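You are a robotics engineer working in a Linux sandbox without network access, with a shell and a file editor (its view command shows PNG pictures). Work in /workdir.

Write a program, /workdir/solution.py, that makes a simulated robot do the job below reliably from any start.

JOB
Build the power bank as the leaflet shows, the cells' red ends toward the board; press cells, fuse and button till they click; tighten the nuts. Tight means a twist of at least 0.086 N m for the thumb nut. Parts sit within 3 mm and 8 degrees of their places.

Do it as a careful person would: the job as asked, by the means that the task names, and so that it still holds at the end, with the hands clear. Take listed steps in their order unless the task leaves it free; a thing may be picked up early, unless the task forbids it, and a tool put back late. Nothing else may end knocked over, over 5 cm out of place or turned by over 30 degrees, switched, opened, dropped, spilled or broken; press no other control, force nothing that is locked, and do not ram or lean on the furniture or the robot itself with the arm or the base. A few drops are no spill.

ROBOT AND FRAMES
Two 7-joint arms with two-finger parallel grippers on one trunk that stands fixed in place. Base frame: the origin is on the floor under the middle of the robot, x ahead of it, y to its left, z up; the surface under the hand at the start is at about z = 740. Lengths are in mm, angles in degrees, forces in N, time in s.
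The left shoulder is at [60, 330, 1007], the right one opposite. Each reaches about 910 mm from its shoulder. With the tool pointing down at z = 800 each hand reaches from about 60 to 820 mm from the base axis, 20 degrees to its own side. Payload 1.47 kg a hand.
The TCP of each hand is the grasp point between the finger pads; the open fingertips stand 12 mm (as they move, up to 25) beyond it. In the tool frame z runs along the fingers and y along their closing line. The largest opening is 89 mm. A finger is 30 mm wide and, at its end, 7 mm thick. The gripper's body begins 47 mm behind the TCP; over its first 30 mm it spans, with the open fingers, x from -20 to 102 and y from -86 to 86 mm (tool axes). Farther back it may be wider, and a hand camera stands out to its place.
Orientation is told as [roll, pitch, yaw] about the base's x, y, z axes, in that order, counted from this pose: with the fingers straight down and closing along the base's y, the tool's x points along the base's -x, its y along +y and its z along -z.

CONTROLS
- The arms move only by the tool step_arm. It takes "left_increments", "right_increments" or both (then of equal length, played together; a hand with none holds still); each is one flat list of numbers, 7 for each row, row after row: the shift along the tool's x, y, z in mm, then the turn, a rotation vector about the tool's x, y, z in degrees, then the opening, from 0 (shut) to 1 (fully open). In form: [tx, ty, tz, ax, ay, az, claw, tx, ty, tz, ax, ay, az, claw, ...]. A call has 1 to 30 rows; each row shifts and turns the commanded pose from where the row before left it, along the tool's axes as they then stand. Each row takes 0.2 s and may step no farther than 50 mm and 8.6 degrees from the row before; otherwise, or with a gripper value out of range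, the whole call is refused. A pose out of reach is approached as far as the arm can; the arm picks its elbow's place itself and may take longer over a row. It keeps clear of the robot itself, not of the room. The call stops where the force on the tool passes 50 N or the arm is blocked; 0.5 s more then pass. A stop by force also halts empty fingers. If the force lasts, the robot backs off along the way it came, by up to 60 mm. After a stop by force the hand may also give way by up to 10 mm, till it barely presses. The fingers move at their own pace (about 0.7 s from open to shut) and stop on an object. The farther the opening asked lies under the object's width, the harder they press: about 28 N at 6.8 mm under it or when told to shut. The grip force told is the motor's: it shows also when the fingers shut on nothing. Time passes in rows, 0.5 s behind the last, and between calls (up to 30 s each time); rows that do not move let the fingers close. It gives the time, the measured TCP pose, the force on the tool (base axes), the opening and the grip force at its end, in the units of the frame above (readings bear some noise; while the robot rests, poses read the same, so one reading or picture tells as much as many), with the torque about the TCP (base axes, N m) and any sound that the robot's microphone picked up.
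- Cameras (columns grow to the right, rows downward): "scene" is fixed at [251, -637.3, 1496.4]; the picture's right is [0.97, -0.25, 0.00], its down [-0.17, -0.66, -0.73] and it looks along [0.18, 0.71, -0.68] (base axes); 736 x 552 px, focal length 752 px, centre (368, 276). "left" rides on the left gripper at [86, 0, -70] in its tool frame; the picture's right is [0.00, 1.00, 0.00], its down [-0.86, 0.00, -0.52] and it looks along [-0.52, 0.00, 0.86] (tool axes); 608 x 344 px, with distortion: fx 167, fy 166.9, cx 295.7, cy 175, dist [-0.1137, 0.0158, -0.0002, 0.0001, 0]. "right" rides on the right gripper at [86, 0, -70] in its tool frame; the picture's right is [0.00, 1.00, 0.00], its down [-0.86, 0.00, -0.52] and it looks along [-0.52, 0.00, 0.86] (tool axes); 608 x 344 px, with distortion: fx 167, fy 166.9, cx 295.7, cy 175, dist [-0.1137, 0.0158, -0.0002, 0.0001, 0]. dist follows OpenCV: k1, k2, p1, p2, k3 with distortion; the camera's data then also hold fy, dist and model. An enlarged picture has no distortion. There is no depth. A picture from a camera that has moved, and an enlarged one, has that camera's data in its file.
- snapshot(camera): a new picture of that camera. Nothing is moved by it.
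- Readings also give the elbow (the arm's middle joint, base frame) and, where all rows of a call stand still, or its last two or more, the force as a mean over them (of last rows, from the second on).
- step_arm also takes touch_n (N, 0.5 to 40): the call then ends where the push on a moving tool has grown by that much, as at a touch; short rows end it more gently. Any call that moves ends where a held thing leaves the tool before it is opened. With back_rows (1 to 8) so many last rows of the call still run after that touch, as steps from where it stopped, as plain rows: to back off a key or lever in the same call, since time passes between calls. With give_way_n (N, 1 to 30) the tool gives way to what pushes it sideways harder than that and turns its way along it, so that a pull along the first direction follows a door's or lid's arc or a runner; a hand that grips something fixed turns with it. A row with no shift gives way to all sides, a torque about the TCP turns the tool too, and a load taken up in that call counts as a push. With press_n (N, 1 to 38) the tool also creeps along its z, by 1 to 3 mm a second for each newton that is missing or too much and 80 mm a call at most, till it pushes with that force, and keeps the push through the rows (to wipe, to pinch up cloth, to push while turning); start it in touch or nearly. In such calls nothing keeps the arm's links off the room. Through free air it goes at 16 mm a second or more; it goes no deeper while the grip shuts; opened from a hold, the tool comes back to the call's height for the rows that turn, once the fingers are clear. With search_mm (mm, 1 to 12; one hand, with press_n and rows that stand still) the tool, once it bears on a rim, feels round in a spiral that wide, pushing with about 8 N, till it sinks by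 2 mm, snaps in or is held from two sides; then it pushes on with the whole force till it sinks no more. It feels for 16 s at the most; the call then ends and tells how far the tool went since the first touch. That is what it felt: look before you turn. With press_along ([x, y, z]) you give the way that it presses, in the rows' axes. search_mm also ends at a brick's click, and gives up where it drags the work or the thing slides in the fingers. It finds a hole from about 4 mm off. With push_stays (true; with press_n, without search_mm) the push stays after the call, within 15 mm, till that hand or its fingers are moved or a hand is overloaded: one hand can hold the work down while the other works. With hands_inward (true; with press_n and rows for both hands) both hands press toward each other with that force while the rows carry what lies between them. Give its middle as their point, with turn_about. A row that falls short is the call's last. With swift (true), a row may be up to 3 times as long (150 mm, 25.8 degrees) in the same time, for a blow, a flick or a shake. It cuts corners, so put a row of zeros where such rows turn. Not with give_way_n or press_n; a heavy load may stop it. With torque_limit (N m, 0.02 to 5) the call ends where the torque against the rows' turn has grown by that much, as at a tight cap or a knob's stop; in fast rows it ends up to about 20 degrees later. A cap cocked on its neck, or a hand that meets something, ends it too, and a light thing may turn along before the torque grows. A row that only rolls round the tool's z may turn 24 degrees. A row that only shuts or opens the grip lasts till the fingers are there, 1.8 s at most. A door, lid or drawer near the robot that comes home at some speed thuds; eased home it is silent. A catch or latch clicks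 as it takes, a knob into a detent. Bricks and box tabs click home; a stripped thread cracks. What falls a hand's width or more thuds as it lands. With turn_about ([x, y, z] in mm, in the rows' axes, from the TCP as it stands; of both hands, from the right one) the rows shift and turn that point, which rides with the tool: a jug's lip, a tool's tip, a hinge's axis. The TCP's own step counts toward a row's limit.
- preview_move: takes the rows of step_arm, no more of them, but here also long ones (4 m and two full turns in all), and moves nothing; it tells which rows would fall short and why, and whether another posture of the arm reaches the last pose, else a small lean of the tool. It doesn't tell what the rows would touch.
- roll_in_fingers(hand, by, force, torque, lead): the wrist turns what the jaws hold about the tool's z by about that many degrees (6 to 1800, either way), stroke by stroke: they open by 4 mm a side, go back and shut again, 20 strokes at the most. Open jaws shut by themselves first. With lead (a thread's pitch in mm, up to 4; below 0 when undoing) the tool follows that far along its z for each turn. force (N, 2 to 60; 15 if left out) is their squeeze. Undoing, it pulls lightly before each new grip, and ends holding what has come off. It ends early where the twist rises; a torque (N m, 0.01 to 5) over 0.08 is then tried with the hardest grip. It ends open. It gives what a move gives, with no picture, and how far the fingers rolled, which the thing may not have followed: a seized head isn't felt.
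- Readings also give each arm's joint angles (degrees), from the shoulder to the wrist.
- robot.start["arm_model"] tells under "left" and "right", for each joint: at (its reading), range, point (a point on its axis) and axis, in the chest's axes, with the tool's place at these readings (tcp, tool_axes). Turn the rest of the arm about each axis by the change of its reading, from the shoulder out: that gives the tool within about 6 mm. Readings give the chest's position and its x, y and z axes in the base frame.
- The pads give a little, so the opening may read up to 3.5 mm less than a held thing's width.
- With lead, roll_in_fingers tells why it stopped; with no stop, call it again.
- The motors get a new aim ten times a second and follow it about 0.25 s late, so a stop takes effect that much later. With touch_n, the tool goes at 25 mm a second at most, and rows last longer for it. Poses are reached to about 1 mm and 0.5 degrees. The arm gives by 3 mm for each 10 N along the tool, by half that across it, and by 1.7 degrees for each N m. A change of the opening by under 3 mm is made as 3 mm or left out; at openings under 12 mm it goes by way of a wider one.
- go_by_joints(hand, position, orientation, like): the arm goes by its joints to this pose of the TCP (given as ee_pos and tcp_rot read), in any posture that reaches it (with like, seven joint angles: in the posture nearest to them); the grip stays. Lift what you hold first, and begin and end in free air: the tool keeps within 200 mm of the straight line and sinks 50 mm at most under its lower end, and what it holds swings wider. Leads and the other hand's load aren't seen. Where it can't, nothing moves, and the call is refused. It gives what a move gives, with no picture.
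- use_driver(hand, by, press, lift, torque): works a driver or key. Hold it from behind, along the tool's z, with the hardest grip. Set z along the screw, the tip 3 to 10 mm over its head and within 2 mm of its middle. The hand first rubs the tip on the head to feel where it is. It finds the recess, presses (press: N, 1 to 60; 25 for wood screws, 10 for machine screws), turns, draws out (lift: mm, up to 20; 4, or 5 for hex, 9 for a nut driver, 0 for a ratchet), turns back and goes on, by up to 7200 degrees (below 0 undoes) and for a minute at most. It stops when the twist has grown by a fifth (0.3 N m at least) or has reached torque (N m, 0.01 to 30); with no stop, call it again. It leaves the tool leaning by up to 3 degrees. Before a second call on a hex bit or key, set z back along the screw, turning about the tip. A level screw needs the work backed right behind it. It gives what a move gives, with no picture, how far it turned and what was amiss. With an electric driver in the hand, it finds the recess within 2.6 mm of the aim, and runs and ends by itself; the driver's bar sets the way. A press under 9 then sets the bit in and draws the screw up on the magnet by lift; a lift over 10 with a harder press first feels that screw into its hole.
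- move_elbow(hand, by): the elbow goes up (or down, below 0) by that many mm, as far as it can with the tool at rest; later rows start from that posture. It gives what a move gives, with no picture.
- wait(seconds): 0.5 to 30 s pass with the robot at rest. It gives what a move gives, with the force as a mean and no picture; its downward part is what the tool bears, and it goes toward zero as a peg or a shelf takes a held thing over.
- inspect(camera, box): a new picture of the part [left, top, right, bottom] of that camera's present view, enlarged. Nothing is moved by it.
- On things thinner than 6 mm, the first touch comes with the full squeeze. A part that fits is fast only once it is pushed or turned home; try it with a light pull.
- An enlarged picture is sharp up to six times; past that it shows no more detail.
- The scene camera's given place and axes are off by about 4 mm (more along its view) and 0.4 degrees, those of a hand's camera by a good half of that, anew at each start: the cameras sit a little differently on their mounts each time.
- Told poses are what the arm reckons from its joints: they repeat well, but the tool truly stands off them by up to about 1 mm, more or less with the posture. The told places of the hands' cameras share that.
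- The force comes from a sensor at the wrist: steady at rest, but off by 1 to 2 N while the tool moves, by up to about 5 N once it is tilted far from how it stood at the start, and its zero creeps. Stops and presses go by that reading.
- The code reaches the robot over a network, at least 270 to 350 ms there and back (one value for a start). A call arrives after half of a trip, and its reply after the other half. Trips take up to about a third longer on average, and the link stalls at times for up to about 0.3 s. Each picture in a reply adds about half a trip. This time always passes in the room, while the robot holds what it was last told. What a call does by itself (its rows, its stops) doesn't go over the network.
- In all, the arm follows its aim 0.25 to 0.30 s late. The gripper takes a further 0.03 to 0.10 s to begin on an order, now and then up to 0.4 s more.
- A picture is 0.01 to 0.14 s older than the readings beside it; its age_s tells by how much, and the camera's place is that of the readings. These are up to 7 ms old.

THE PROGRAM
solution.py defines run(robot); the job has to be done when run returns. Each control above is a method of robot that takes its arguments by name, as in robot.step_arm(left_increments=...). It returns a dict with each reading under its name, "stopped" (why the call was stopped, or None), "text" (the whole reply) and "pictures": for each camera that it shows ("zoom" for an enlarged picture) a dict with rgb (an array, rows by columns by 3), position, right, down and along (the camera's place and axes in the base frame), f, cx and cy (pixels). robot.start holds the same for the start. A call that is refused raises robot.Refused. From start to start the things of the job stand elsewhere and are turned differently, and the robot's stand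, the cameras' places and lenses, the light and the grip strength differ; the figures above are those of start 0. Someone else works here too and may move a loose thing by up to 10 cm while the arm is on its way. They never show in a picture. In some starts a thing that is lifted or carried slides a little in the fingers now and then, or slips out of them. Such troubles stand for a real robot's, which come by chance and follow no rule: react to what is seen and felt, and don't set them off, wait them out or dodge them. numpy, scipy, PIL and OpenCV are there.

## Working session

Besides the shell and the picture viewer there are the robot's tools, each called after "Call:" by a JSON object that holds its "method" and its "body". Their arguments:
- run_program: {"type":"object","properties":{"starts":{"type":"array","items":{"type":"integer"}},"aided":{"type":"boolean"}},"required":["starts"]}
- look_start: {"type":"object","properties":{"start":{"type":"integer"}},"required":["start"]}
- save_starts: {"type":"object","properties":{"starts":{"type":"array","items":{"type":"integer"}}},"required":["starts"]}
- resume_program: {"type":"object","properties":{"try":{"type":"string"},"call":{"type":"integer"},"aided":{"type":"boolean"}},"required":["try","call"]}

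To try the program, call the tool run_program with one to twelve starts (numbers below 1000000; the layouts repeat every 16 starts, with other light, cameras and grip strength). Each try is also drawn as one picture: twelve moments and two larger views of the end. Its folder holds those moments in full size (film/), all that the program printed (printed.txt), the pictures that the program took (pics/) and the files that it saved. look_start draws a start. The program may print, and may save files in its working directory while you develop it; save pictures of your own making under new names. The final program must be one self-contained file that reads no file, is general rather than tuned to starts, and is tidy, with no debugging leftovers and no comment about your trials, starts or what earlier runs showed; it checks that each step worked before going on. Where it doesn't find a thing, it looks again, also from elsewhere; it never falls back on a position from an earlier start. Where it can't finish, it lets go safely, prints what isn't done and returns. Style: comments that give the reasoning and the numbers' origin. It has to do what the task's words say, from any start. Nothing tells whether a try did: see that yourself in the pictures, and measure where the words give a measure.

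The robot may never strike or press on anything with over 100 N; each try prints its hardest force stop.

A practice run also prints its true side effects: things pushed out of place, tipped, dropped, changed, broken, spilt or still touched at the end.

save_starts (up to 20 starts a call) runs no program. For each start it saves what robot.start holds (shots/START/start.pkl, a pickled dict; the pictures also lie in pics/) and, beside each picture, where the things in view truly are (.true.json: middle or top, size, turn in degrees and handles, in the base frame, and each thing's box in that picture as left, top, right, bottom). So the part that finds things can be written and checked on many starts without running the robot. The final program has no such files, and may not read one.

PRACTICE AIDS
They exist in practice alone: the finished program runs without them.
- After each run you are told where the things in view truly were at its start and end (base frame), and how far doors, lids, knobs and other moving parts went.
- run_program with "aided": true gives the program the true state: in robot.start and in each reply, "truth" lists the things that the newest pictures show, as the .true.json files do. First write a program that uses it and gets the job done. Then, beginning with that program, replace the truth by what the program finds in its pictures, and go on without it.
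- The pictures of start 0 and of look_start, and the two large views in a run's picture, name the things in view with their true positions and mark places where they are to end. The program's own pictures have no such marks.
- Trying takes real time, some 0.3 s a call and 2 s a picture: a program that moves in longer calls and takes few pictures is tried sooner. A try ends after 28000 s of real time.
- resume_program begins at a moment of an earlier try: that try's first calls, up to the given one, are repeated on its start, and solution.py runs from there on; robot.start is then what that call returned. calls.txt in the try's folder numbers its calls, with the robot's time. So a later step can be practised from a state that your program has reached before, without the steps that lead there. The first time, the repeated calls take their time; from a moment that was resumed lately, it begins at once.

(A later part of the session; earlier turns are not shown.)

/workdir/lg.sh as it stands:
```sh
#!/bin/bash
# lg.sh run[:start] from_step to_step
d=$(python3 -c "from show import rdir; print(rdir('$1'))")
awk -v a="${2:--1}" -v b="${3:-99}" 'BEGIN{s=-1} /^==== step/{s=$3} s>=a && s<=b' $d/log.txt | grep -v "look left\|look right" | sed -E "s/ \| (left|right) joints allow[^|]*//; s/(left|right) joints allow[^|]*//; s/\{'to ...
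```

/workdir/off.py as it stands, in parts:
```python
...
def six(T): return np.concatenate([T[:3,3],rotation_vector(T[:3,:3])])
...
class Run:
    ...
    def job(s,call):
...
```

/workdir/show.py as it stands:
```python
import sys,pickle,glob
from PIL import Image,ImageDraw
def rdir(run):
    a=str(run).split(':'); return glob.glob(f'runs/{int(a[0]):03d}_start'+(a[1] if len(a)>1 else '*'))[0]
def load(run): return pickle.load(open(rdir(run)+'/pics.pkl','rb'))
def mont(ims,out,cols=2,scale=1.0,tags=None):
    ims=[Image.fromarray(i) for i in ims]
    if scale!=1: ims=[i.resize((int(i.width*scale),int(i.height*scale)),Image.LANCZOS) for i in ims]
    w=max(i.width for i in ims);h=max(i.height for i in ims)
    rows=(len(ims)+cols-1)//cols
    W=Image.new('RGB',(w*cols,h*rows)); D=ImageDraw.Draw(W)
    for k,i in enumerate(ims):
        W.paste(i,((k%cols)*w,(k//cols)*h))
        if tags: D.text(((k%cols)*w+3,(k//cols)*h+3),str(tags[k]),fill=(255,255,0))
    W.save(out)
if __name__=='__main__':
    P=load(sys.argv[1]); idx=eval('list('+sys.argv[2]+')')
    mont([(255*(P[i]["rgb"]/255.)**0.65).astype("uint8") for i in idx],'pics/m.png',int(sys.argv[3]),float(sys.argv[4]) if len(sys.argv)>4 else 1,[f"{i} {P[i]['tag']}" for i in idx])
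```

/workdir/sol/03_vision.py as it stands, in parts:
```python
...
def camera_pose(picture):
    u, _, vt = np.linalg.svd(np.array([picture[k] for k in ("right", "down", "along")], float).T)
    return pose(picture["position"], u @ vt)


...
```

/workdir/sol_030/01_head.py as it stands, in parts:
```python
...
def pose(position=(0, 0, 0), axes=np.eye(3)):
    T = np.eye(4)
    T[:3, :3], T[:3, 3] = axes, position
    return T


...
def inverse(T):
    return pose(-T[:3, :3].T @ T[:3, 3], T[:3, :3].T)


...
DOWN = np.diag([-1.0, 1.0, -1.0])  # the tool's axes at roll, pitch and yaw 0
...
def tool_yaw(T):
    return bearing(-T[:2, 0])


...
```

View /workdir/pics/m.png

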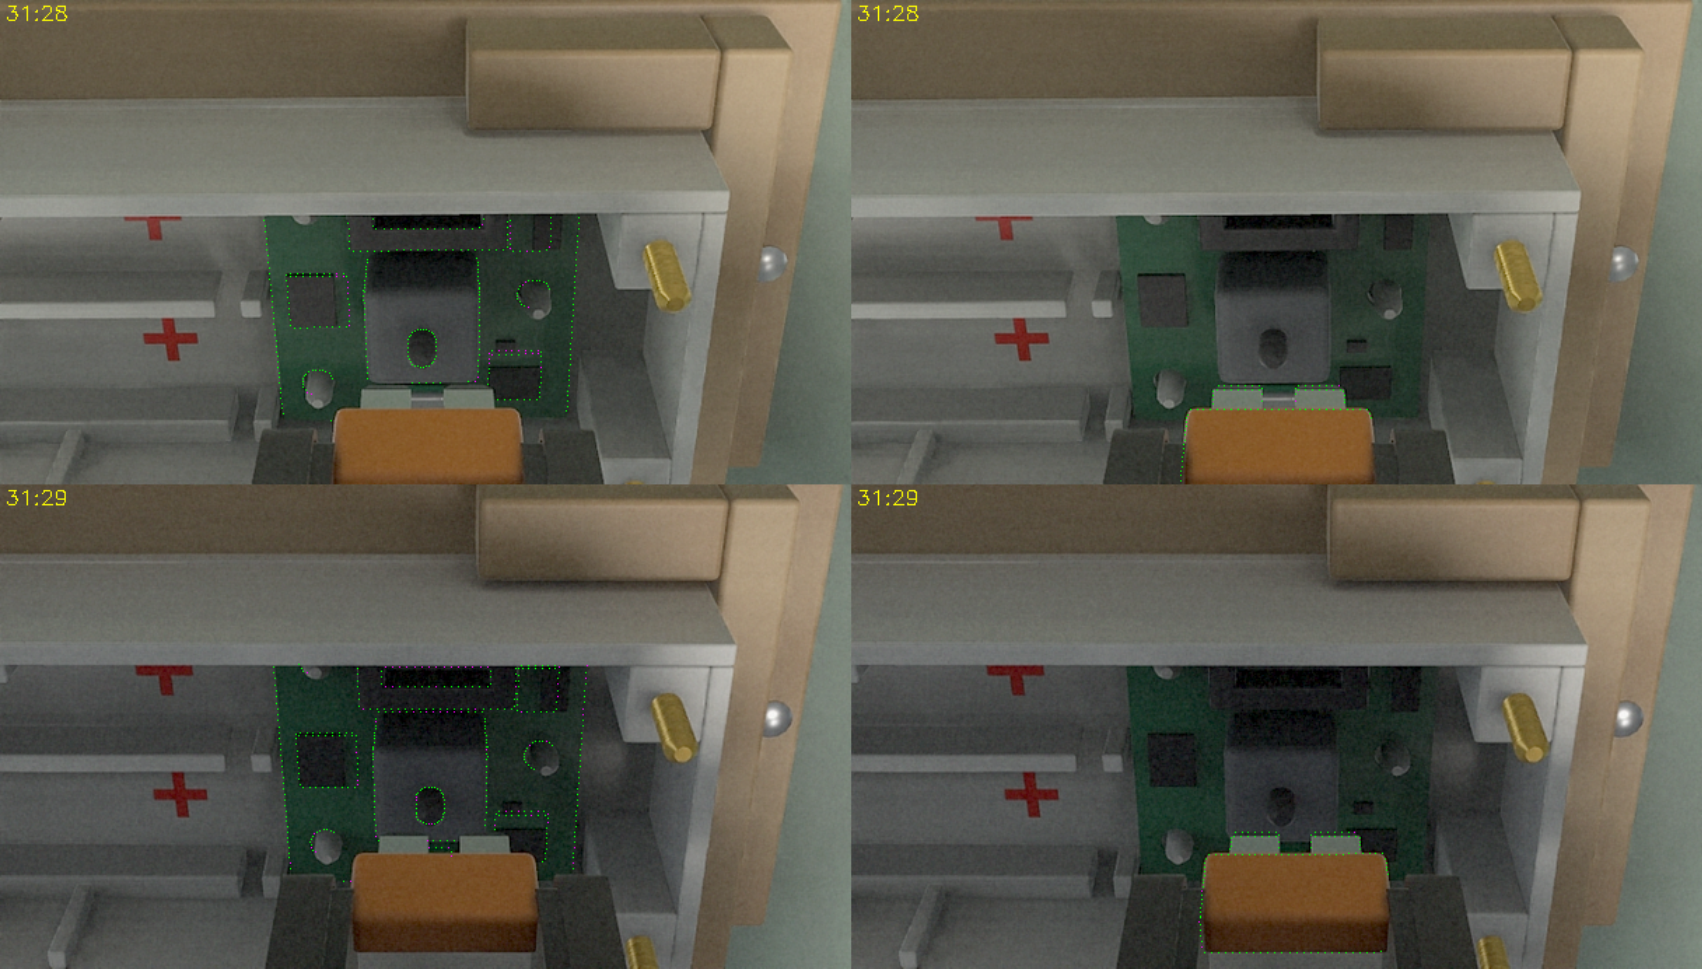

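```bash
cd /workdir; cat > t32.py <<'E'
from off import *
for run in ('31:28','31:29','31:33','31:36'):
    r=Run(run); job=r.job(60); print(run); last={}
    for i,rep in enumerate(r.R):
        for h in('left','right'):
            if h+'_ee_pos' in rep: last[h]=pose(rep[h+'_ee_pos'],Rotation.from_euler('xyz',rep[h+'_tcp_rot'],degrees=True).as_matrix()@DOWN)
        if i in r.hands and 'zoom' in rep.get('pictures',{}) and (i<100 and i>75 or i<20):
            h=r.hands[i]; eye=job.arms[h=='left'].eye; T=camera_pose(rep['pictures']['zoom'])@inverse(eye.mount)
            print('  ',i,h[0],np.round(six(inverse(last[h])@T),2),'yaw %.0f'%tool_yaw(T), [k for k in rep if k not in('text','pictures','truth')][:3] if i<4 else '')
    for a in job.arms: print('  mount',a.hand,np.round(six(a.eye.mount),2),'corr',np.round(six(a.eye.correction),2))
E
python3 t32.py; W=250 ./lg.sh 31:28 1 1 | sed -n '/in hand/,/pic touch/p' | head -12
```

```text
31:28
   3 r [ 0.35 -0.78  0.08 -0.05  0.12  0.02] yaw -90 ['stopped', '2.08 times; it has an f, cx and cy of its own']
   4 r [ 0.35 -0.77  0.09 -0.05  0.13  0.02] yaw -90 
   5 r [ 0.35 -0.77  0.09 -0.05  0.13  0.02] yaw -90 
   6 r [ 0.35 -0.77  0.09 -0.05  0.13  0.02] yaw -90 
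   7 l [-0.43 -0.75  0.28  0.08  0.06  0.05] yaw 90 
   8 l [-0.43 -0.75  0.29  0.08  0.06  0.05] yaw 90 
   9 l [-0.43 -0.75  0.29  0.08  0.06  0.05] yaw 90 
   10 l [-0.53 -0.75  0.28  0.08  0.05  0.05] yaw 90 
   13 r [-0.58 -0.08  0.16 -0.05  0.01  0.14] yaw -16 
   15 r [ 0.32 -1.1   0.34 -0.09  0.06  0.03] yaw -96 
   17 r [-0.53 -1.7   0.21 -0.02  0.1  -0.04] yaw -176 
   19 r [-1.39 -0.69  0.21  0.06  0.08 -0.04] yaw 104 
   82 r [-0.39 -1.06  0.89 -0.11  0.09  0.07] yaw -90 
   84 r [-0.2  -0.89  0.67 -0.1   0.12  0.03] yaw -90 
   95 r [-0.58 -1.38  0.17 -0.03  0.08 -0.02] yaw 180 
   98 r [-0.68 -1.49  0.19  0.07  0.16  0.02] yaw 180 
  mount right [ 86.2    0.78 -70.2  -24.46 -24.45  87.52] corr [-0.21 -2.69  0.52  0.02  0.13  0.11]
  mount left [ 85.5    0.6  -70.9  -24.5  -24.41  87.58] corr [ 0.1  -0.51  2.04 -0.03  0.03  0.01]
31:29
   3 r [-0.37 -1.1  -0.37  0.14 -0.08 -0.04] yaw -90 ['stopped', '2.09 times; it has an f, cx and cy of its own']
   4 r [-0.37 -1.1  -0.37  0.14 -0.08 -0.04] yaw -90 
   5 r [-0.37 -1.1  -0.36  0.14 -0.07 -0.04] yaw -90 
   6 r [-0.37 -1.09 -0.36  0.14 -0.07 -0.04] yaw -90 
   7 l [-0.46 -0.42 -0.34 -0.01 -0.19  0.06] yaw 90 
   8 l [-0.46 -0.42 -0.34 -0.01 -0.19  0.06] yaw 90 
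   9 l [-0.46 -0.42 -0.33 -0.01 -0.19  0.06] yaw 90 
   10 l [-0.46 -0.42 -0.33 -0.01 -0.19  0.06] yaw 90 
   13 r [ 0.05 -0.65 -0.15  0.11  0.07 -0.01] yaw -30 
   15 r [-0.21 -1.58 -0.32  0.23 -0.01 -0.1 ] yaw -110 
   17 r [-1.08 -0.85 -0.63  0.15 -0.15 -0.12] yaw 170 
   19 r [-1.39  0.07 -0.23  0.01 -0.15 -0.09] yaw 90 
   77 r [-1.36 -0.9  -0.35  0.19 -0.2  -0.07] yaw -180 
   83 r [-1.77 -0.97 -0.25  0.11 -0.19 -0.07] yaw -180 
   85 r [-1.46 -0.94  0.07  0.15 -0.19 -0.01] yaw -165 
   87 r [-1.43 -1.76 -0.62  0.18 -0.17 -0.13] yaw -165 
   89 r [-1.65 -1.24 -0.19  0.1  -0.16 -0.1 ] yaw 150 
   94 r [-1.03 -1.3   0.15  0.13 -0.23  0.03] yaw -165 
   96 r [-1.43 -1.57 -0.4   0.17 -0.2  -0.13] yaw -165 
   98 r [-1.71 -0.36 -0.14  0.08 -0.16 -0.07] yaw 135 
  mount right [ 86.28   0.52 -69.95 -24.42 -24.26  87.63] corr [-0.87 -0.14 -1.32 -0.21  0.04  0.05]
  mount left [ 85.78   0.6  -70.55 -24.35 -24.29  87.57] corr [-0.99  0.64 -0.58 -0.19  0.1   0.09]
31:33
   3 r [-0.98 -0.4   0.3  -0.02  0.23 -0.01] yaw -90 ['stopped', '2.08 times; it has an f, cx and cy of its own']
   4 r [-0.98 -0.5   0.3  -0.02  0.23 -0.01] yaw -90 
   5 r [-0.97 -0.41  0.31 -0.02  0.24 -0.  ] yaw -90 
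   6 r [-0.97 -0.51  0.31 -0.02  0.24 -0.  ] yaw -90 
   7 l [-0.37 -0.18  0.18  0.17  0.09  0.08] yaw 90 
   8 l [-0.37 -0.18  0.18  0.17  0.09  0.08] yaw 90 
   9 l [-0.47 -0.18  0.18  0.17  0.09  0.08] yaw 90 
   10 l [-0.37 -0.18  0.18  0.17  0.09  0.08] yaw 90 
   15 r [-0.41 -0.79 -0.01 -0.13  0.02  0.09] yaw -35 
   17 r [-0.92 -0.88  0.6   0.01  0.24 -0.15] yaw -115 
   19 r [-1.39  0.28  0.71  0.12  0.21 -0.08] yaw 165 
   77 r [-1.21 -0.25 -0.34 -0.06  0.19 -0.04] yaw -89 
   79 r [-1.13 -0.42  0.03 -0.07  0.25 -0.09] yaw -89 
   90 r [-1.53 -0.41  0.89  0.15  0.26 -0.05] yaw -180 
   93 r [-1.31  0.21  0.76  0.17  0.3   0.02] yaw -180 
   98 r [-1.32  0.25  0.72  0.08  0.27 -0.04] yaw -179 
  mount right [ 86.52  -0.12 -70.25 -24.56 -24.47  87.57] corr [-0.61 -1.85 -2.44 -0.04  0.31  0.23]
  mount left [ 85.82   0.22 -70.95 -24.52 -24.5   87.59] corr [-3.22  0.28 -0.43 -0.13  0.04  0.1 ]
31:36
   3 r [ 0.05  0.56 -0.05  0.15  0.04  0.  ] yaw -90 ['stopped', '2.06 times; it has an f, cx and cy of its own']
   4 r [ 0.04  0.56 -0.05  0.15  0.03  0.01] yaw -90 
   5 r [ 0.05  0.56 -0.04  0.15  0.04  0.01] yaw -90 
   6 r [ 0.05  0.56 -0.05  0.15  0.04  0.01] yaw -90 
   7 l [ 0.56  0.61 -0.03  0.09 -0.15  0.1 ] yaw 90 
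   8 l [ 0.56  0.61 -0.03  0.09 -0.15  0.1 ] yaw 90 
   9 l [ 0.56  0.61 -0.03  0.09 -0.15  0.1 ] yaw 90 
   10 l [ 0.56  0.6  -0.03  0.09 -0.15  0.11] yaw 90 
   13 r [-0.21 -0.06 -0.14  0.    0.07  0.07] yaw -21 
   15 r [ 0.18  0.53 -0.19  0.07  0.04 -0.04] yaw -101 
   17 r [ 0.74  0.31 -0.09  0.17 -0.06 -0.15] yaw 179 
   19 r [ 0.48 -0.33 -0.44 -0.01 -0.16 -0.1 ] yaw 99 
   85 l [ 0.41  0.56  0.18  0.15 -0.15 -0.  ] yaw 180 
   88 l [ 0.08  1.08 -0.08  0.1  -0.16  0.08] yaw -180 
   93 l [ 0.15  0.68  0.11  0.16 -0.09  0.04] yaw -176 
  mount right [ 85.3   -0.15 -70.1  -24.41 -24.34  87.62] corr [ 0.97 -0.12 -4.45  0.03  0.03 -0.01]
  mount left [ 85.38  -0.4  -70.95 -24.38 -24.28  87.56] corr [-1.65  0.83  2.65  0.14 -0.19 -0.07]
  @ in hand [  11.16   -0.     25.6  -127.18 -127.18    0.22] [  11.16    0.64   24.52 -127.19 -127.19    0.19] 0.89 [d018]
  @ sight [409.05 -68.05 754.86  -0.04  -0.18 -89.83] 0.76 [0.08 0.02 0.12] [d019]
VARIANT 9 (0 0)
#96 t226.7 r 1  [414.9 -68.5 833.0] [0.5 -0.4 -179.9] F [0.6 0.3 0.2] w 18.6 J3 19 J7 39 
#97 t230.8 r 20 T3 [415.3 -67.8 799.9] [0.0 0.1 -180.0] F [0.5 0.3 0.8] w 18.6 J3 18 J7 41 | stopped in row 16 (right hand): TOUCH
  @ lowered 6.48 [ 0.28 -0.44 -6.48] 
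  @ pic touch [d020]
```

```bash
cd /workdir; wc -l sol/*; cat sol/01_head.py sol/03_vision.py
```

```text
  108 sol/01_head.py
  164 sol/02_models.py
  363 sol/03_vision.py
  202 sol/04_arm.py
  316 sol/05_kit.py
   92 sol/06_bench.py
  626 sol/07_job.py
 1871 total
"""Build the power bank of the leaflet with two arms and their hand cameras.

Loose parts are found by colour in a top-down map, then measured by fitting a
small solid model to their edges in two close pictures. Before a part goes in,
one picture from just above measures both the case (it has play in its jig) and
the part in the fingers. Every step is felt and looked at afterwards, and a part
that was moved, has slid or has fallen is found and taken again.

Lengths are in mm, angles in degrees, forces in N. A pose is a 4 x 4 matrix.
"""
from contextlib import suppress
from copy import copy
from dataclasses import dataclass, field, replace
from functools import cache
from itertools import product

import cv2
import numpy as np
from scipy.spatial.transform import Rotation

TABLE_Z = 740.0  # from the task; refined by touch before anything is gripped
X, Y, UP = np.eye(3)


class Setback(Exception):
    """A step did not work out; the part is to be looked for and taken again."""


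class Dropped(Setback):
    """The part left the fingers at this place."""

    def __init__(self, place):
        super().__init__("it slipped out of the fingers")
        self.place = place


class Stuck(Exception):
    """The job cannot be carried on."""


# ---------------------------------------------------------------- geometry

def pose(position=(0, 0, 0), axes=np.eye(3)):
    T = np.eye(4)
    T[:3, :3], T[:3, 3] = axes, position
    return T


def turn(x=0.0, y=0.0, z=0.0):
    """The rotation with this rotation vector."""
    return Rotation.from_rotvec([x, y, z], degrees=True).as_matrix()


def rotation_vector(axes):
    return Rotation.from_matrix(axes).as_rotvec(degrees=True)


def at(x=0.0, y=0.0, z=0.0, yaw=0.0):
    return pose((x, y, z), turn(z=yaw))


def inverse(T):
    return pose(-T[:3, :3].T @ T[:3, 3], T[:3, :3].T)


def carry(T, points):
    return np.asarray(points, float) @ T[:3, :3].T + T[:3, 3]


def unit(v):
    v = np.asarray(v, float)
    return v / (np.linalg.norm(v, axis=-1, keepdims=True) + 1e-12)


def bearing(v):
    return np.degrees(np.arctan2(v[1], v[0]))


def wrap(angle):
    return (angle + 180) % 360 - 180


def span(a, b):
    """Distance in the plane of the table."""
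    return float(np.hypot(a[0] - b[0], a[1] - b[1]))


def frame(x, z):
    x, z = unit(x), unit(z)
    return np.stack([x, np.cross(z, x), z], 1)


DOWN = np.diag([-1.0, 1.0, -1.0])  # the tool's axes at roll, pitch and yaw 0


def tool_at(x, y, z, yaw):
    return pose((x, y, z), turn(z=yaw) @ DOWN)


def tool_yaw(T):
    return bearing(-T[:2, 0])


def nudged(T, step, axes=np.eye(3)):
    """T shifted by step[:3] and turned about its own origin by step[3:], along the given axes."""
    return pose(T[:3, 3] + axes @ step[:3], turn(*(axes @ step[3:])) @ T[:3, :3])


# ---------------------------------------------------------------- pictures

def sample(image, uv):
    """The image's values at these pixel positions (columns, rows); zero outside of it."""
    flat = np.ascontiguousarray(uv, np.float32).reshape(-1, 2)
    count = len(flat)
    grid = np.vstack([flat, np.zeros((-count % 1024 or 1024, 2), np.float32)]).reshape(-1, 1024, 2)
    values = cv2.remap(image, grid, None, cv2.INTER_LINEAR)
    return values.reshape(-1, *image.shape[2:])[:count].reshape(*uv.shape[:-1], *image.shape[2:])


def ramp(value, start, end):
    return np.clip((value - start) / (end - start), 0, 1)


def log_colours(rgb):
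    """ln(red / green), ln(blue / green) and ln(green): shadow changes only the last."""
    logs = np.log(cv2.GaussianBlur(rgb.astype(np.float32), (0, 0), 0.8) + 3)
    return logs[..., 0] - logs[..., 1], logs[..., 2] - logs[..., 1], logs[..., 1]


def table_colour(views):
    """The commonest greenish colour; all others are counted from it, which undoes a camera's cast."""
    colours = np.vstack([np.dstack(log_colours(view.rgb)).reshape(-1, 3) for view in views])
    greenish = colours[(colours[:, 0] < -0.03) & (colours[:, 1] < -0.03)]
    if len(greenish) < 0.02 * len(colours):
        raise Stuck("the table is not in view")
    middle = np.median(greenish, 0)
    return np.median(colours[np.hypot(*(colours - middle)[:, :2].T) < 0.06], 0)


def camera_pose(picture):
    u, _, vt = np.linalg.svd(np.array([picture[k] for k in ("right", "down", "along")], float).T)
    return pose(picture["position"], u @ vt)


class View:
    """An enlarged picture with its camera's corrected place, and the tool's pose beside it."""

    def __init__(self, picture, eye, tool, opening):
        self.rgb = picture["rgb"].astype(np.float32)
        self.f, self.centre = picture["f"], np.array([picture["cx"], picture["cy"]]) - 0.5
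        self.told, self.eye, self.tool = camera_pose(picture), eye, tool
        self.size = np.array(self.rgb.shape[1::-1])
        self.hiders = [(fingers(opening), tool)]
        self._tints = {}

    @property
    def camera(self):
        return self.told @ self.eye.correction

    def project(self, points):
        q = carry(inverse(self.camera), points)
        return self.centre + self.f * q[..., :2] / np.maximum(q[..., 2:], 1)

    def inside(self, uv, margin=1):
        return ((uv >= margin) & (uv <= self.size - 1 - margin)).all(-1)

    def ray(self, uv):
        return self.camera[:3, :3] @ np.append((np.asarray(uv) - self.centre) / self.f, 1)

    def pixels_per_mm(self, point):
        return self.f / carry(inverse(self.camera), point)[2]

    def slide(self, point, z):
        """The point at height z that lies on the same line of sight."""
        origin = self.camera[:3, 3]
        return origin + (point - origin) * (z - origin[2]) / (point[2] - origin[2])

    def hidden(self, points):
        mask = np.zeros(len(points), bool)
        for model, T in self.hiders:
            back = inverse(T)
            mask |= model.hides(carry(back, points), carry(back, self.camera[:3, 3]))
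        return mask

    def behind(self, things):
        """The same view, for fitting something that these (model, pose) pairs may hide."""
        view = copy(self)
        view.hiders = self.hiders + list(things)
        return view

    def bare(self):
        """The same view, for something that may as well lie on top of the known things."""
        view = copy(self)
        view.hiders = self.hiders[:1]
        return view

    def tint(self, name):
        """How surely each pixel shows this material, from 0 to 1."""
        if not self._tints:
            u, v, light = (a - b for a, b in zip(log_colours(self.rgb), self.eye.table_colour))
            # Glare moves each colour along a line toward grey, so the classes are wedges that
            # open away from grey, which lies at (0.14, 0.10) counted from the table's green.
            table = ramp(np.hypot(u, v), 0.105, 0.07)
            grey = ramp(np.hypot(u - 0.14, v - 0.11), 0.115, 0.08)
            tints = {
                "table": table,
                "wood": ramp(np.hypot(u - 0.33, (v + 0.2) * 0.8), 0.17, 0.12),
                "grey": grey,
                "black": grey * ramp(light, -0.15, -0.45),
                "green": ramp(u, -0.08, -0.14) * ramp(v, 0.03, -0.02),
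                "blue": ramp(v, 0.33, 0.40) * ramp(u, 0.0, -0.15),
                "clear": ramp(v, 0.14, 0.19) * ramp(v, 0.42, 0.35) * ramp(u, 0.06, 0.0),
                "red": ramp(u, 0.4, 0.6) * ramp(v + 0.25 * (u - 0.6), -0.1, -0.02),
                "orange": ramp(u, 0.45, 0.53) * ramp(v + 0.9 * (u - 0.58), -0.06, -0.14),
                "brass": ramp(u, 0.56, 0.48) * ramp(v + 0.6 * u, -0.08, -0.17) * ramp(u, -0.05, 0.05),
            }
            self._tints.update({k: m.astype(np.float32) for k, m in tints.items()})
        return self._tints[name]


def silhouette(model, T, view):
    mask = np.zeros(view.rgb.shape[:2], np.uint8)
    for solid in model.solids:
        corners = view.project(carry(T, np.vstack([solid.corners(solid.bottom), solid.corners(solid.top)])))
        cv2.fillConvexPoly(mask, cv2.convexHull(np.clip(np.round(corners), -5000, 5000).astype(np.int32)), 1)
    return mask > 0


class Plan:
    """Views laid flat on a level plane: rows run along x, columns along y."""

    def __init__(self, views, low, high, z, step, tint=""):
        self.low, self.step, self.z, self.views = np.array(low[:2], float), step, z, views
        xs, ys = (np.arange(a, b, step) for a, b in zip(low[:2], high[:2]))
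        points = np.stack(np.broadcast_arrays(xs[:, None], ys[None, :], z), -1)
        self.pixels = [v.project(points) for v in views]
        self.seen = [v.inside(uv) & ~self.covered(v, uv, tint) for v, uv in zip(views, self.pixels)]
        # Each place is taken from the view that looks at it most nearly from above.
        distances = [np.where(seen, np.linalg.norm(points[..., :2] - v.camera[:2, 3], axis=-1), np.inf)
                     for v, seen in zip(views, self.seen)]
        self.source, self.known = np.argmin(distances, 0), np.any(self.seen, 0)
        self._layers = {}

    @staticmethod
    def covered(view, uv, tint):
        """Where the view shows its own fingers, or a known thing of the colour that is looked for."""
        known = view.hiders[:1] + [(model, T) for model, T in view.hiders if tint in model.colours]
        return sample(np.any([silhouette(model, T, view) for model, T in known], 0).astype(np.uint8), uv) > 0

    def each(self, name):
        return np.array([sample(v.tint(name), uv) * seen for v, uv, seen in zip(self.views, self.pixels, self.seen)])

    def layer(self, name):
        if name not in self._layers:
            self._layers[name] = np.take_along_axis(self.each(name), self.source[None], 0)[0]
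        return self._layers[name]

    def place(self, row, column):
        return np.array([*(self.low + self.step * np.array([row, column])), self.z])

    def read(self, image, points):
        return sample(image, ((points[..., :2] - self.low) / self.step)[..., ::-1])

    def stencil(self, patch, yaw, reach):
        """Weights that average over a Patch turned by yaw."""
        offsets = np.arange(-reach, reach + 1) * self.step
        x, y = np.meshgrid(offsets, offsets, indexing="ij")
        c, s = np.cos(np.radians(yaw)), np.sin(np.radians(yaw))
        along, across = c * x + s * y, c * y - s * x
        outside = np.maximum(np.abs(along) - patch.length / 2, np.abs(across) - patch.width / 2)
        if patch.round:
            outside = np.hypot(along, across) - patch.length / 2
        weights = ramp(outside, self.step / 2, -self.step / 2)
        if patch.border:
            weights = ramp(outside, patch.border + 3, patch.border + 2) * ramp(outside, patch.border - 1, patch.border)
        return (weights / weights.sum()).astype(np.float32)

    def match(self, pattern, least, apart):
        """Places where the pattern (a list of Patches) scores at least so much: (score, point, yaw), best first."""
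        size = max(np.hypot(p.length / 2, p.width / 2) + p.border + 4 for p in pattern)
        yaws = [0] if all(p.round for p in pattern) else np.arange(0, 180, 15 if size < 20 else 6 if size < 60 else 3)
        best, best_yaw = np.zeros(self.source.shape, np.float32), np.zeros(self.source.shape)
        for yaw in yaws:
            score = sum(p.weight * cv2.filter2D(self.layer(p.tint), -1, self.stencil(p, yaw, int(size / self.step)),
                                                borderType=cv2.BORDER_CONSTANT) for p in pattern)
            best_yaw[score > best] = yaw
            best = np.maximum(best, score)
        found = []
        while best.max() >= least and len(found) < 12:
            row, column = np.unravel_index(best.argmax(), best.shape)
            found.append((float(best[row, column]), self.place(row, column), best_yaw[row, column]))
            cv2.circle(best, (int(column), int(row)), int(apart / self.step), 0, -1)
        return found


@dataclass
class Patch:
    """A rectangle or disc of one material in a pattern; with a border, the band that far outside of it."""
    tint: str
    weight: float
    length: float
    width: float
    border: float = 0.0
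    round: bool = False


def blot(tint, ground, length, width, round):
    """A pattern that is of this material within and of any other around, best of the ground's."""
    return [Patch(name, sign * weight, length, width, border=border, round=round)
            for name, weight in ((tint, 1), (ground, -0.3)) for sign, border in ((1, 0), (-1, 3))]


# ---------------------------------------------------------------- fitting models to pictures

class Outline:
    """The edge points of a model that one view shows, with the edges' normals in the picture."""

    def __init__(self, model, T, view):
        eye = carry(inverse(T), view.camera[:3, 3])
        sight = unit(eye - model.points)
        facing_a, facing_b = (model.face_a * sight).sum(1), (model.face_b * sight).sum(1)
        rim = (facing_a > 0) != (facing_b > 0)
        # An edge behind a face that is seen edge-on all but merges with the edge in front of it.
        crease = (facing_a > 0.12) & (facing_b > 0.12) & ~model.smooth & (model.radii == 0)
        sideways = np.cross(model.tangents, sight)
        world = carry(T, model.points)
        index = np.flatnonzero((rim | crease) & (np.linalg.norm(sideways, axis=1) > 0.3)
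                               & view.inside(view.project(world), 4))
        self.index = index = index[~model.hides(model.points[index], eye) & ~view.hidden(world[index])]
        corner, sideways = (model.face_a + model.face_b)[index], unit(sideways[index])
        outward = sideways * np.where((sideways * corner).sum(1, keepdims=True) < 0, -1, 1)
        # A rounded edge shows its outline where the line of sight grazes it.
        self.view, self.points = view, model.points[index] + model.radii[index, None] * (outward - corner)
        self.uv = view.project(carry(T, self.points))
        self.along = unit(view.project(carry(T, self.points + 0.1 * model.tangents[index])) - self.uv)
        normal, away = self.along[:, ::-1] * [1, -1], view.project(carry(T, self.points + 0.1 * outward)) - self.uv
        self.normal = normal * np.where((normal * away).sum(1, keepdims=True) < 0, -1, 1)
        self.tints = np.where(rim[index], model.tints[index], -1)
        self.sides = np.where(rim[index], np.hstack([outward, -outward]).argmax(1), -1)  # which way the outline faces
        self.scale = view.pixels_per_mm(world[index].mean(0) if len(index) else T[:3, 3])

    def scores(self, poses, width):
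        """How much contrast, and how much of the model's own colour, the edges have at each pose."""
        few = np.random.default_rng(0).permutation(len(self.points))[:300]
        normal, tints = self.normal[few], self.tints[few]
        uv = self.view.project(self.points[few] @ poses[:, :3, :3].transpose(0, 2, 1) + poses[:, None, :3, 3])
        reach = max(1.0, width * self.scale)
        inner, outer = uv - reach * normal, uv + reach * normal
        soft = cv2.GaussianBlur(self.view.rgb, (0, 0), reach / 2)
        a, b = sample(soft, inner), sample(soft, outer)
        contrast = np.linalg.norm(a - b, axis=-1) / (np.linalg.norm(a + b, axis=-1) / 2 + 25)
        total = (contrast / (contrast + 0.12) * self.view.inside(uv, reach + 1)).sum(1)
        for tint in set(tints) - {-1}:
            layer, own = cv2.GaussianBlur(self.view.tint(TINTS[tint]), (0, 0), reach / 2), tints == tint
            total += (sample(layer, inner[:, own]) - sample(layer, outer[:, own])).sum(1)
        return total / len(few)

    def gaps(self, window):
        """For each point, how far along its normal the picture's edge lies (pixels), and how clear that edge is."""
        reach = max(1.5, window * self.scale)
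        steps = np.arange(-np.ceil(reach) - 2, np.ceil(reach) + 2.1, 0.5)
        line = self.uv[:, None] + steps[:, None] * self.normal[:, None]
        profile = sum(sample(self.view.rgb, line + side * self.along[:, None]) for side in (-1.5, -0.5, 0.5, 1.5)) / 4
        slope = np.linalg.norm(profile[:, 4:] - profile[:, :-4], axis=-1)
        slope /= np.linalg.norm(profile, axis=-1).mean(1, keepdims=True) + 25
        steps, left, middle, right = steps[3:-3], slope[:, :-2], slope[:, 1:-1], slope[:, 2:]
        clear = middle ** 2 / (middle ** 2 + 0.05 ** 2) * ((middle >= left) & (middle > right))
        rows, best = np.arange(len(slope)), (clear * np.exp(-0.5 * (steps / reach) ** 2)).argmax(1)
        left, middle, right = left[rows, best], middle[rows, best], right[rows, best]
        between = np.clip(0.25 * (left - right) / np.minimum(left - 2 * middle + right, -1e-9), -0.25, 0.25)
        return steps[best] + between, clear[rows, best]

    def weighed_gaps(self, window):
        """Gaps with weights that leave out far ones (Tukey's), per square pixel."""
        gap, clear = self.gaps(window)
        fade = np.maximum(0, 1 - (gap / max(1.2, window * self.scale)) ** 2) ** 2
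        # An edge is found to about 0.3 pixels, but neighbouring points err alike: hence a whole pixel.
        return gap, clear * fade

    def across(self, T):
        return (self.view.project(carry(T, self.points)) * self.normal).sum(1)


@dataclass
class Fit:
    pose: np.ndarray
    match: float        # the share of the visible edges that lie on edges of the picture; the worst view counts most
    spread: np.ndarray  # the uncertainty that is left in each of the six coordinates


def search(model, guesses, views, width):
    """The best of these poses, which must all show about the same edges as the first; and its score."""
    guesses = np.array(guesses)
    outlines = [o for o in (Outline(model, guesses[0], v) for v in views) if len(o.points) >= 8]
    if not outlines:
        return guesses[0], 0.0
    scores = np.mean([o.scores(guesses, width) for o in outlines], 0)
    return guesses[scores.argmax()], scores.max()


def around(T, reach, steps, axes=np.eye(3)):
    """Poses on a grid round T, T itself first: reach and steps are given for each of the six coordinates."""
    ranges = [np.arange(-int(r / s), int(r / s) + 1) * s if r else [0.0] for r, s in zip(reach, steps)]
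    grid = np.stack(np.meshgrid(*ranges), -1).reshape(-1, 6)
    grid = grid[np.argsort(np.abs(grid).sum(1))]
    poses = np.tile(T, (len(grid), 1, 1))
    poses[:, :3, 3] += grid[:, :3] @ axes.T
    poses[:, :3, :3] = Rotation.from_rotvec(grid[:, 3:] @ axes.T, degrees=True).as_matrix() @ T[:3, :3]
    return poses


def refine(model, start, views, doubt, expected=None, axes=np.eye(3), windows=(1.2, 1.0, 0.7, 0.5, 0.4, 0.4)):
    """Gauss-Newton fit of the edges, held to the expected pose within doubt (three shifts, three turns)."""
    T, expected = start, start if expected is None else expected
    prior = np.diag(1 / np.square(np.array(doubt, float)))
    for window in windows:
        off = np.concatenate([axes.T @ (T[:3, 3] - expected[:3, 3]),
                              axes.T @ rotation_vector(T[:3, :3] @ expected[:3, :3].T)])
        normal, target, matches = prior.copy(), -prior @ off, []
        for view in views:
            outline = Outline(model, T, view)
            if len(outline.points) < 8:
                continue
            gap, weight = outline.weighed_gaps(window)
            base = outline.across(T)
            slopes = np.column_stack([(outline.across(nudged(T, 0.01 * e, axes)) - base) / 0.01 for e in np.eye(6)])
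            normal += slopes.T @ (slopes * weight[:, None])
            target += slopes.T @ (gap * weight)
            matches.append(weight.mean())
        T = nudged(T, np.linalg.solve(normal, target), axes)
    match = len(matches) / sum(1 / (m + 1e-9) for m in matches) if matches else 0.0
    return Fit(T, match, np.sqrt(np.diag(np.linalg.inv(normal))))


def calibrate(eye, views, case):
    """Correct a camera's place on its mount from views of the case at several yaws; gives the case's pose."""
    # The task tells how far a mount is off. The case lies level, and its height was felt.
    prior = np.diag(1 / np.square([3, 3, 3, 0.4, 0.4, 0.4, 5, 5, 0.05, 0.05, 0.05, 3]))
    start, off = case, np.zeros(12)

    def set_to(values):
        eye.correction = pose(values[:3], turn(*values[3:6]))
        return nudged(start, values[6:])

    # Each view is first fitted alone, since the views disagree by twice the camera's error.
    alone = [find_case(case, view, 7).pose for view in views]
    marks = [Outline(CASE, T, view) for T, view in zip(alone, views)]
    for window in (None, None, 0.8, 0.5, 0.4, 0.4):
        normal, target = prior.copy(), -prior @ off
        for view, mark in zip(views, marks):
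            T = set_to(off)
            outline = Outline(CASE, T, view) if window else mark
            base = outline.across(T)
            gap, weight = outline.weighed_gaps(window) if window else ((mark.uv * mark.normal).sum(1) - base, 1.0)
            slopes = np.column_stack([(outline.across(set_to(off + 0.01 * e)) - base) / 0.01 for e in np.eye(12)])
            weight = weight * np.full(len(gap), 0.05)  # the told poses, not the edges, set the accuracy here
            normal += slopes.T @ (slopes * weight[:, None])
            target += slopes.T @ (gap * weight)
        off += np.linalg.solve(normal, target)
    return set_to(off)


def find_case(expected, view, reach=2.5):
    """The case's pose in this view, within reach of where it is expected."""
    axes, T = expected[:3, :3], expected
    if reach > 3:
        T, _ = search(CASE, around(T, (reach, reach, 3, 0, 0, 2), (1.5, 1.5, 3, 1, 1, 1), axes), [view], 1.2)
    T, _ = search(CASE, around(T, (2.5, 2.5, 1, 0, 0, 0.5), (0.6, 0.6, 1, 1, 1, 0.5), axes), [view], 0.6)
    return refine(CASE, T, [view], (3, 3, 1, 0.03, 0.03, 2), expected, axes, (1.0, 0.7, 0.5, 0.4))
```

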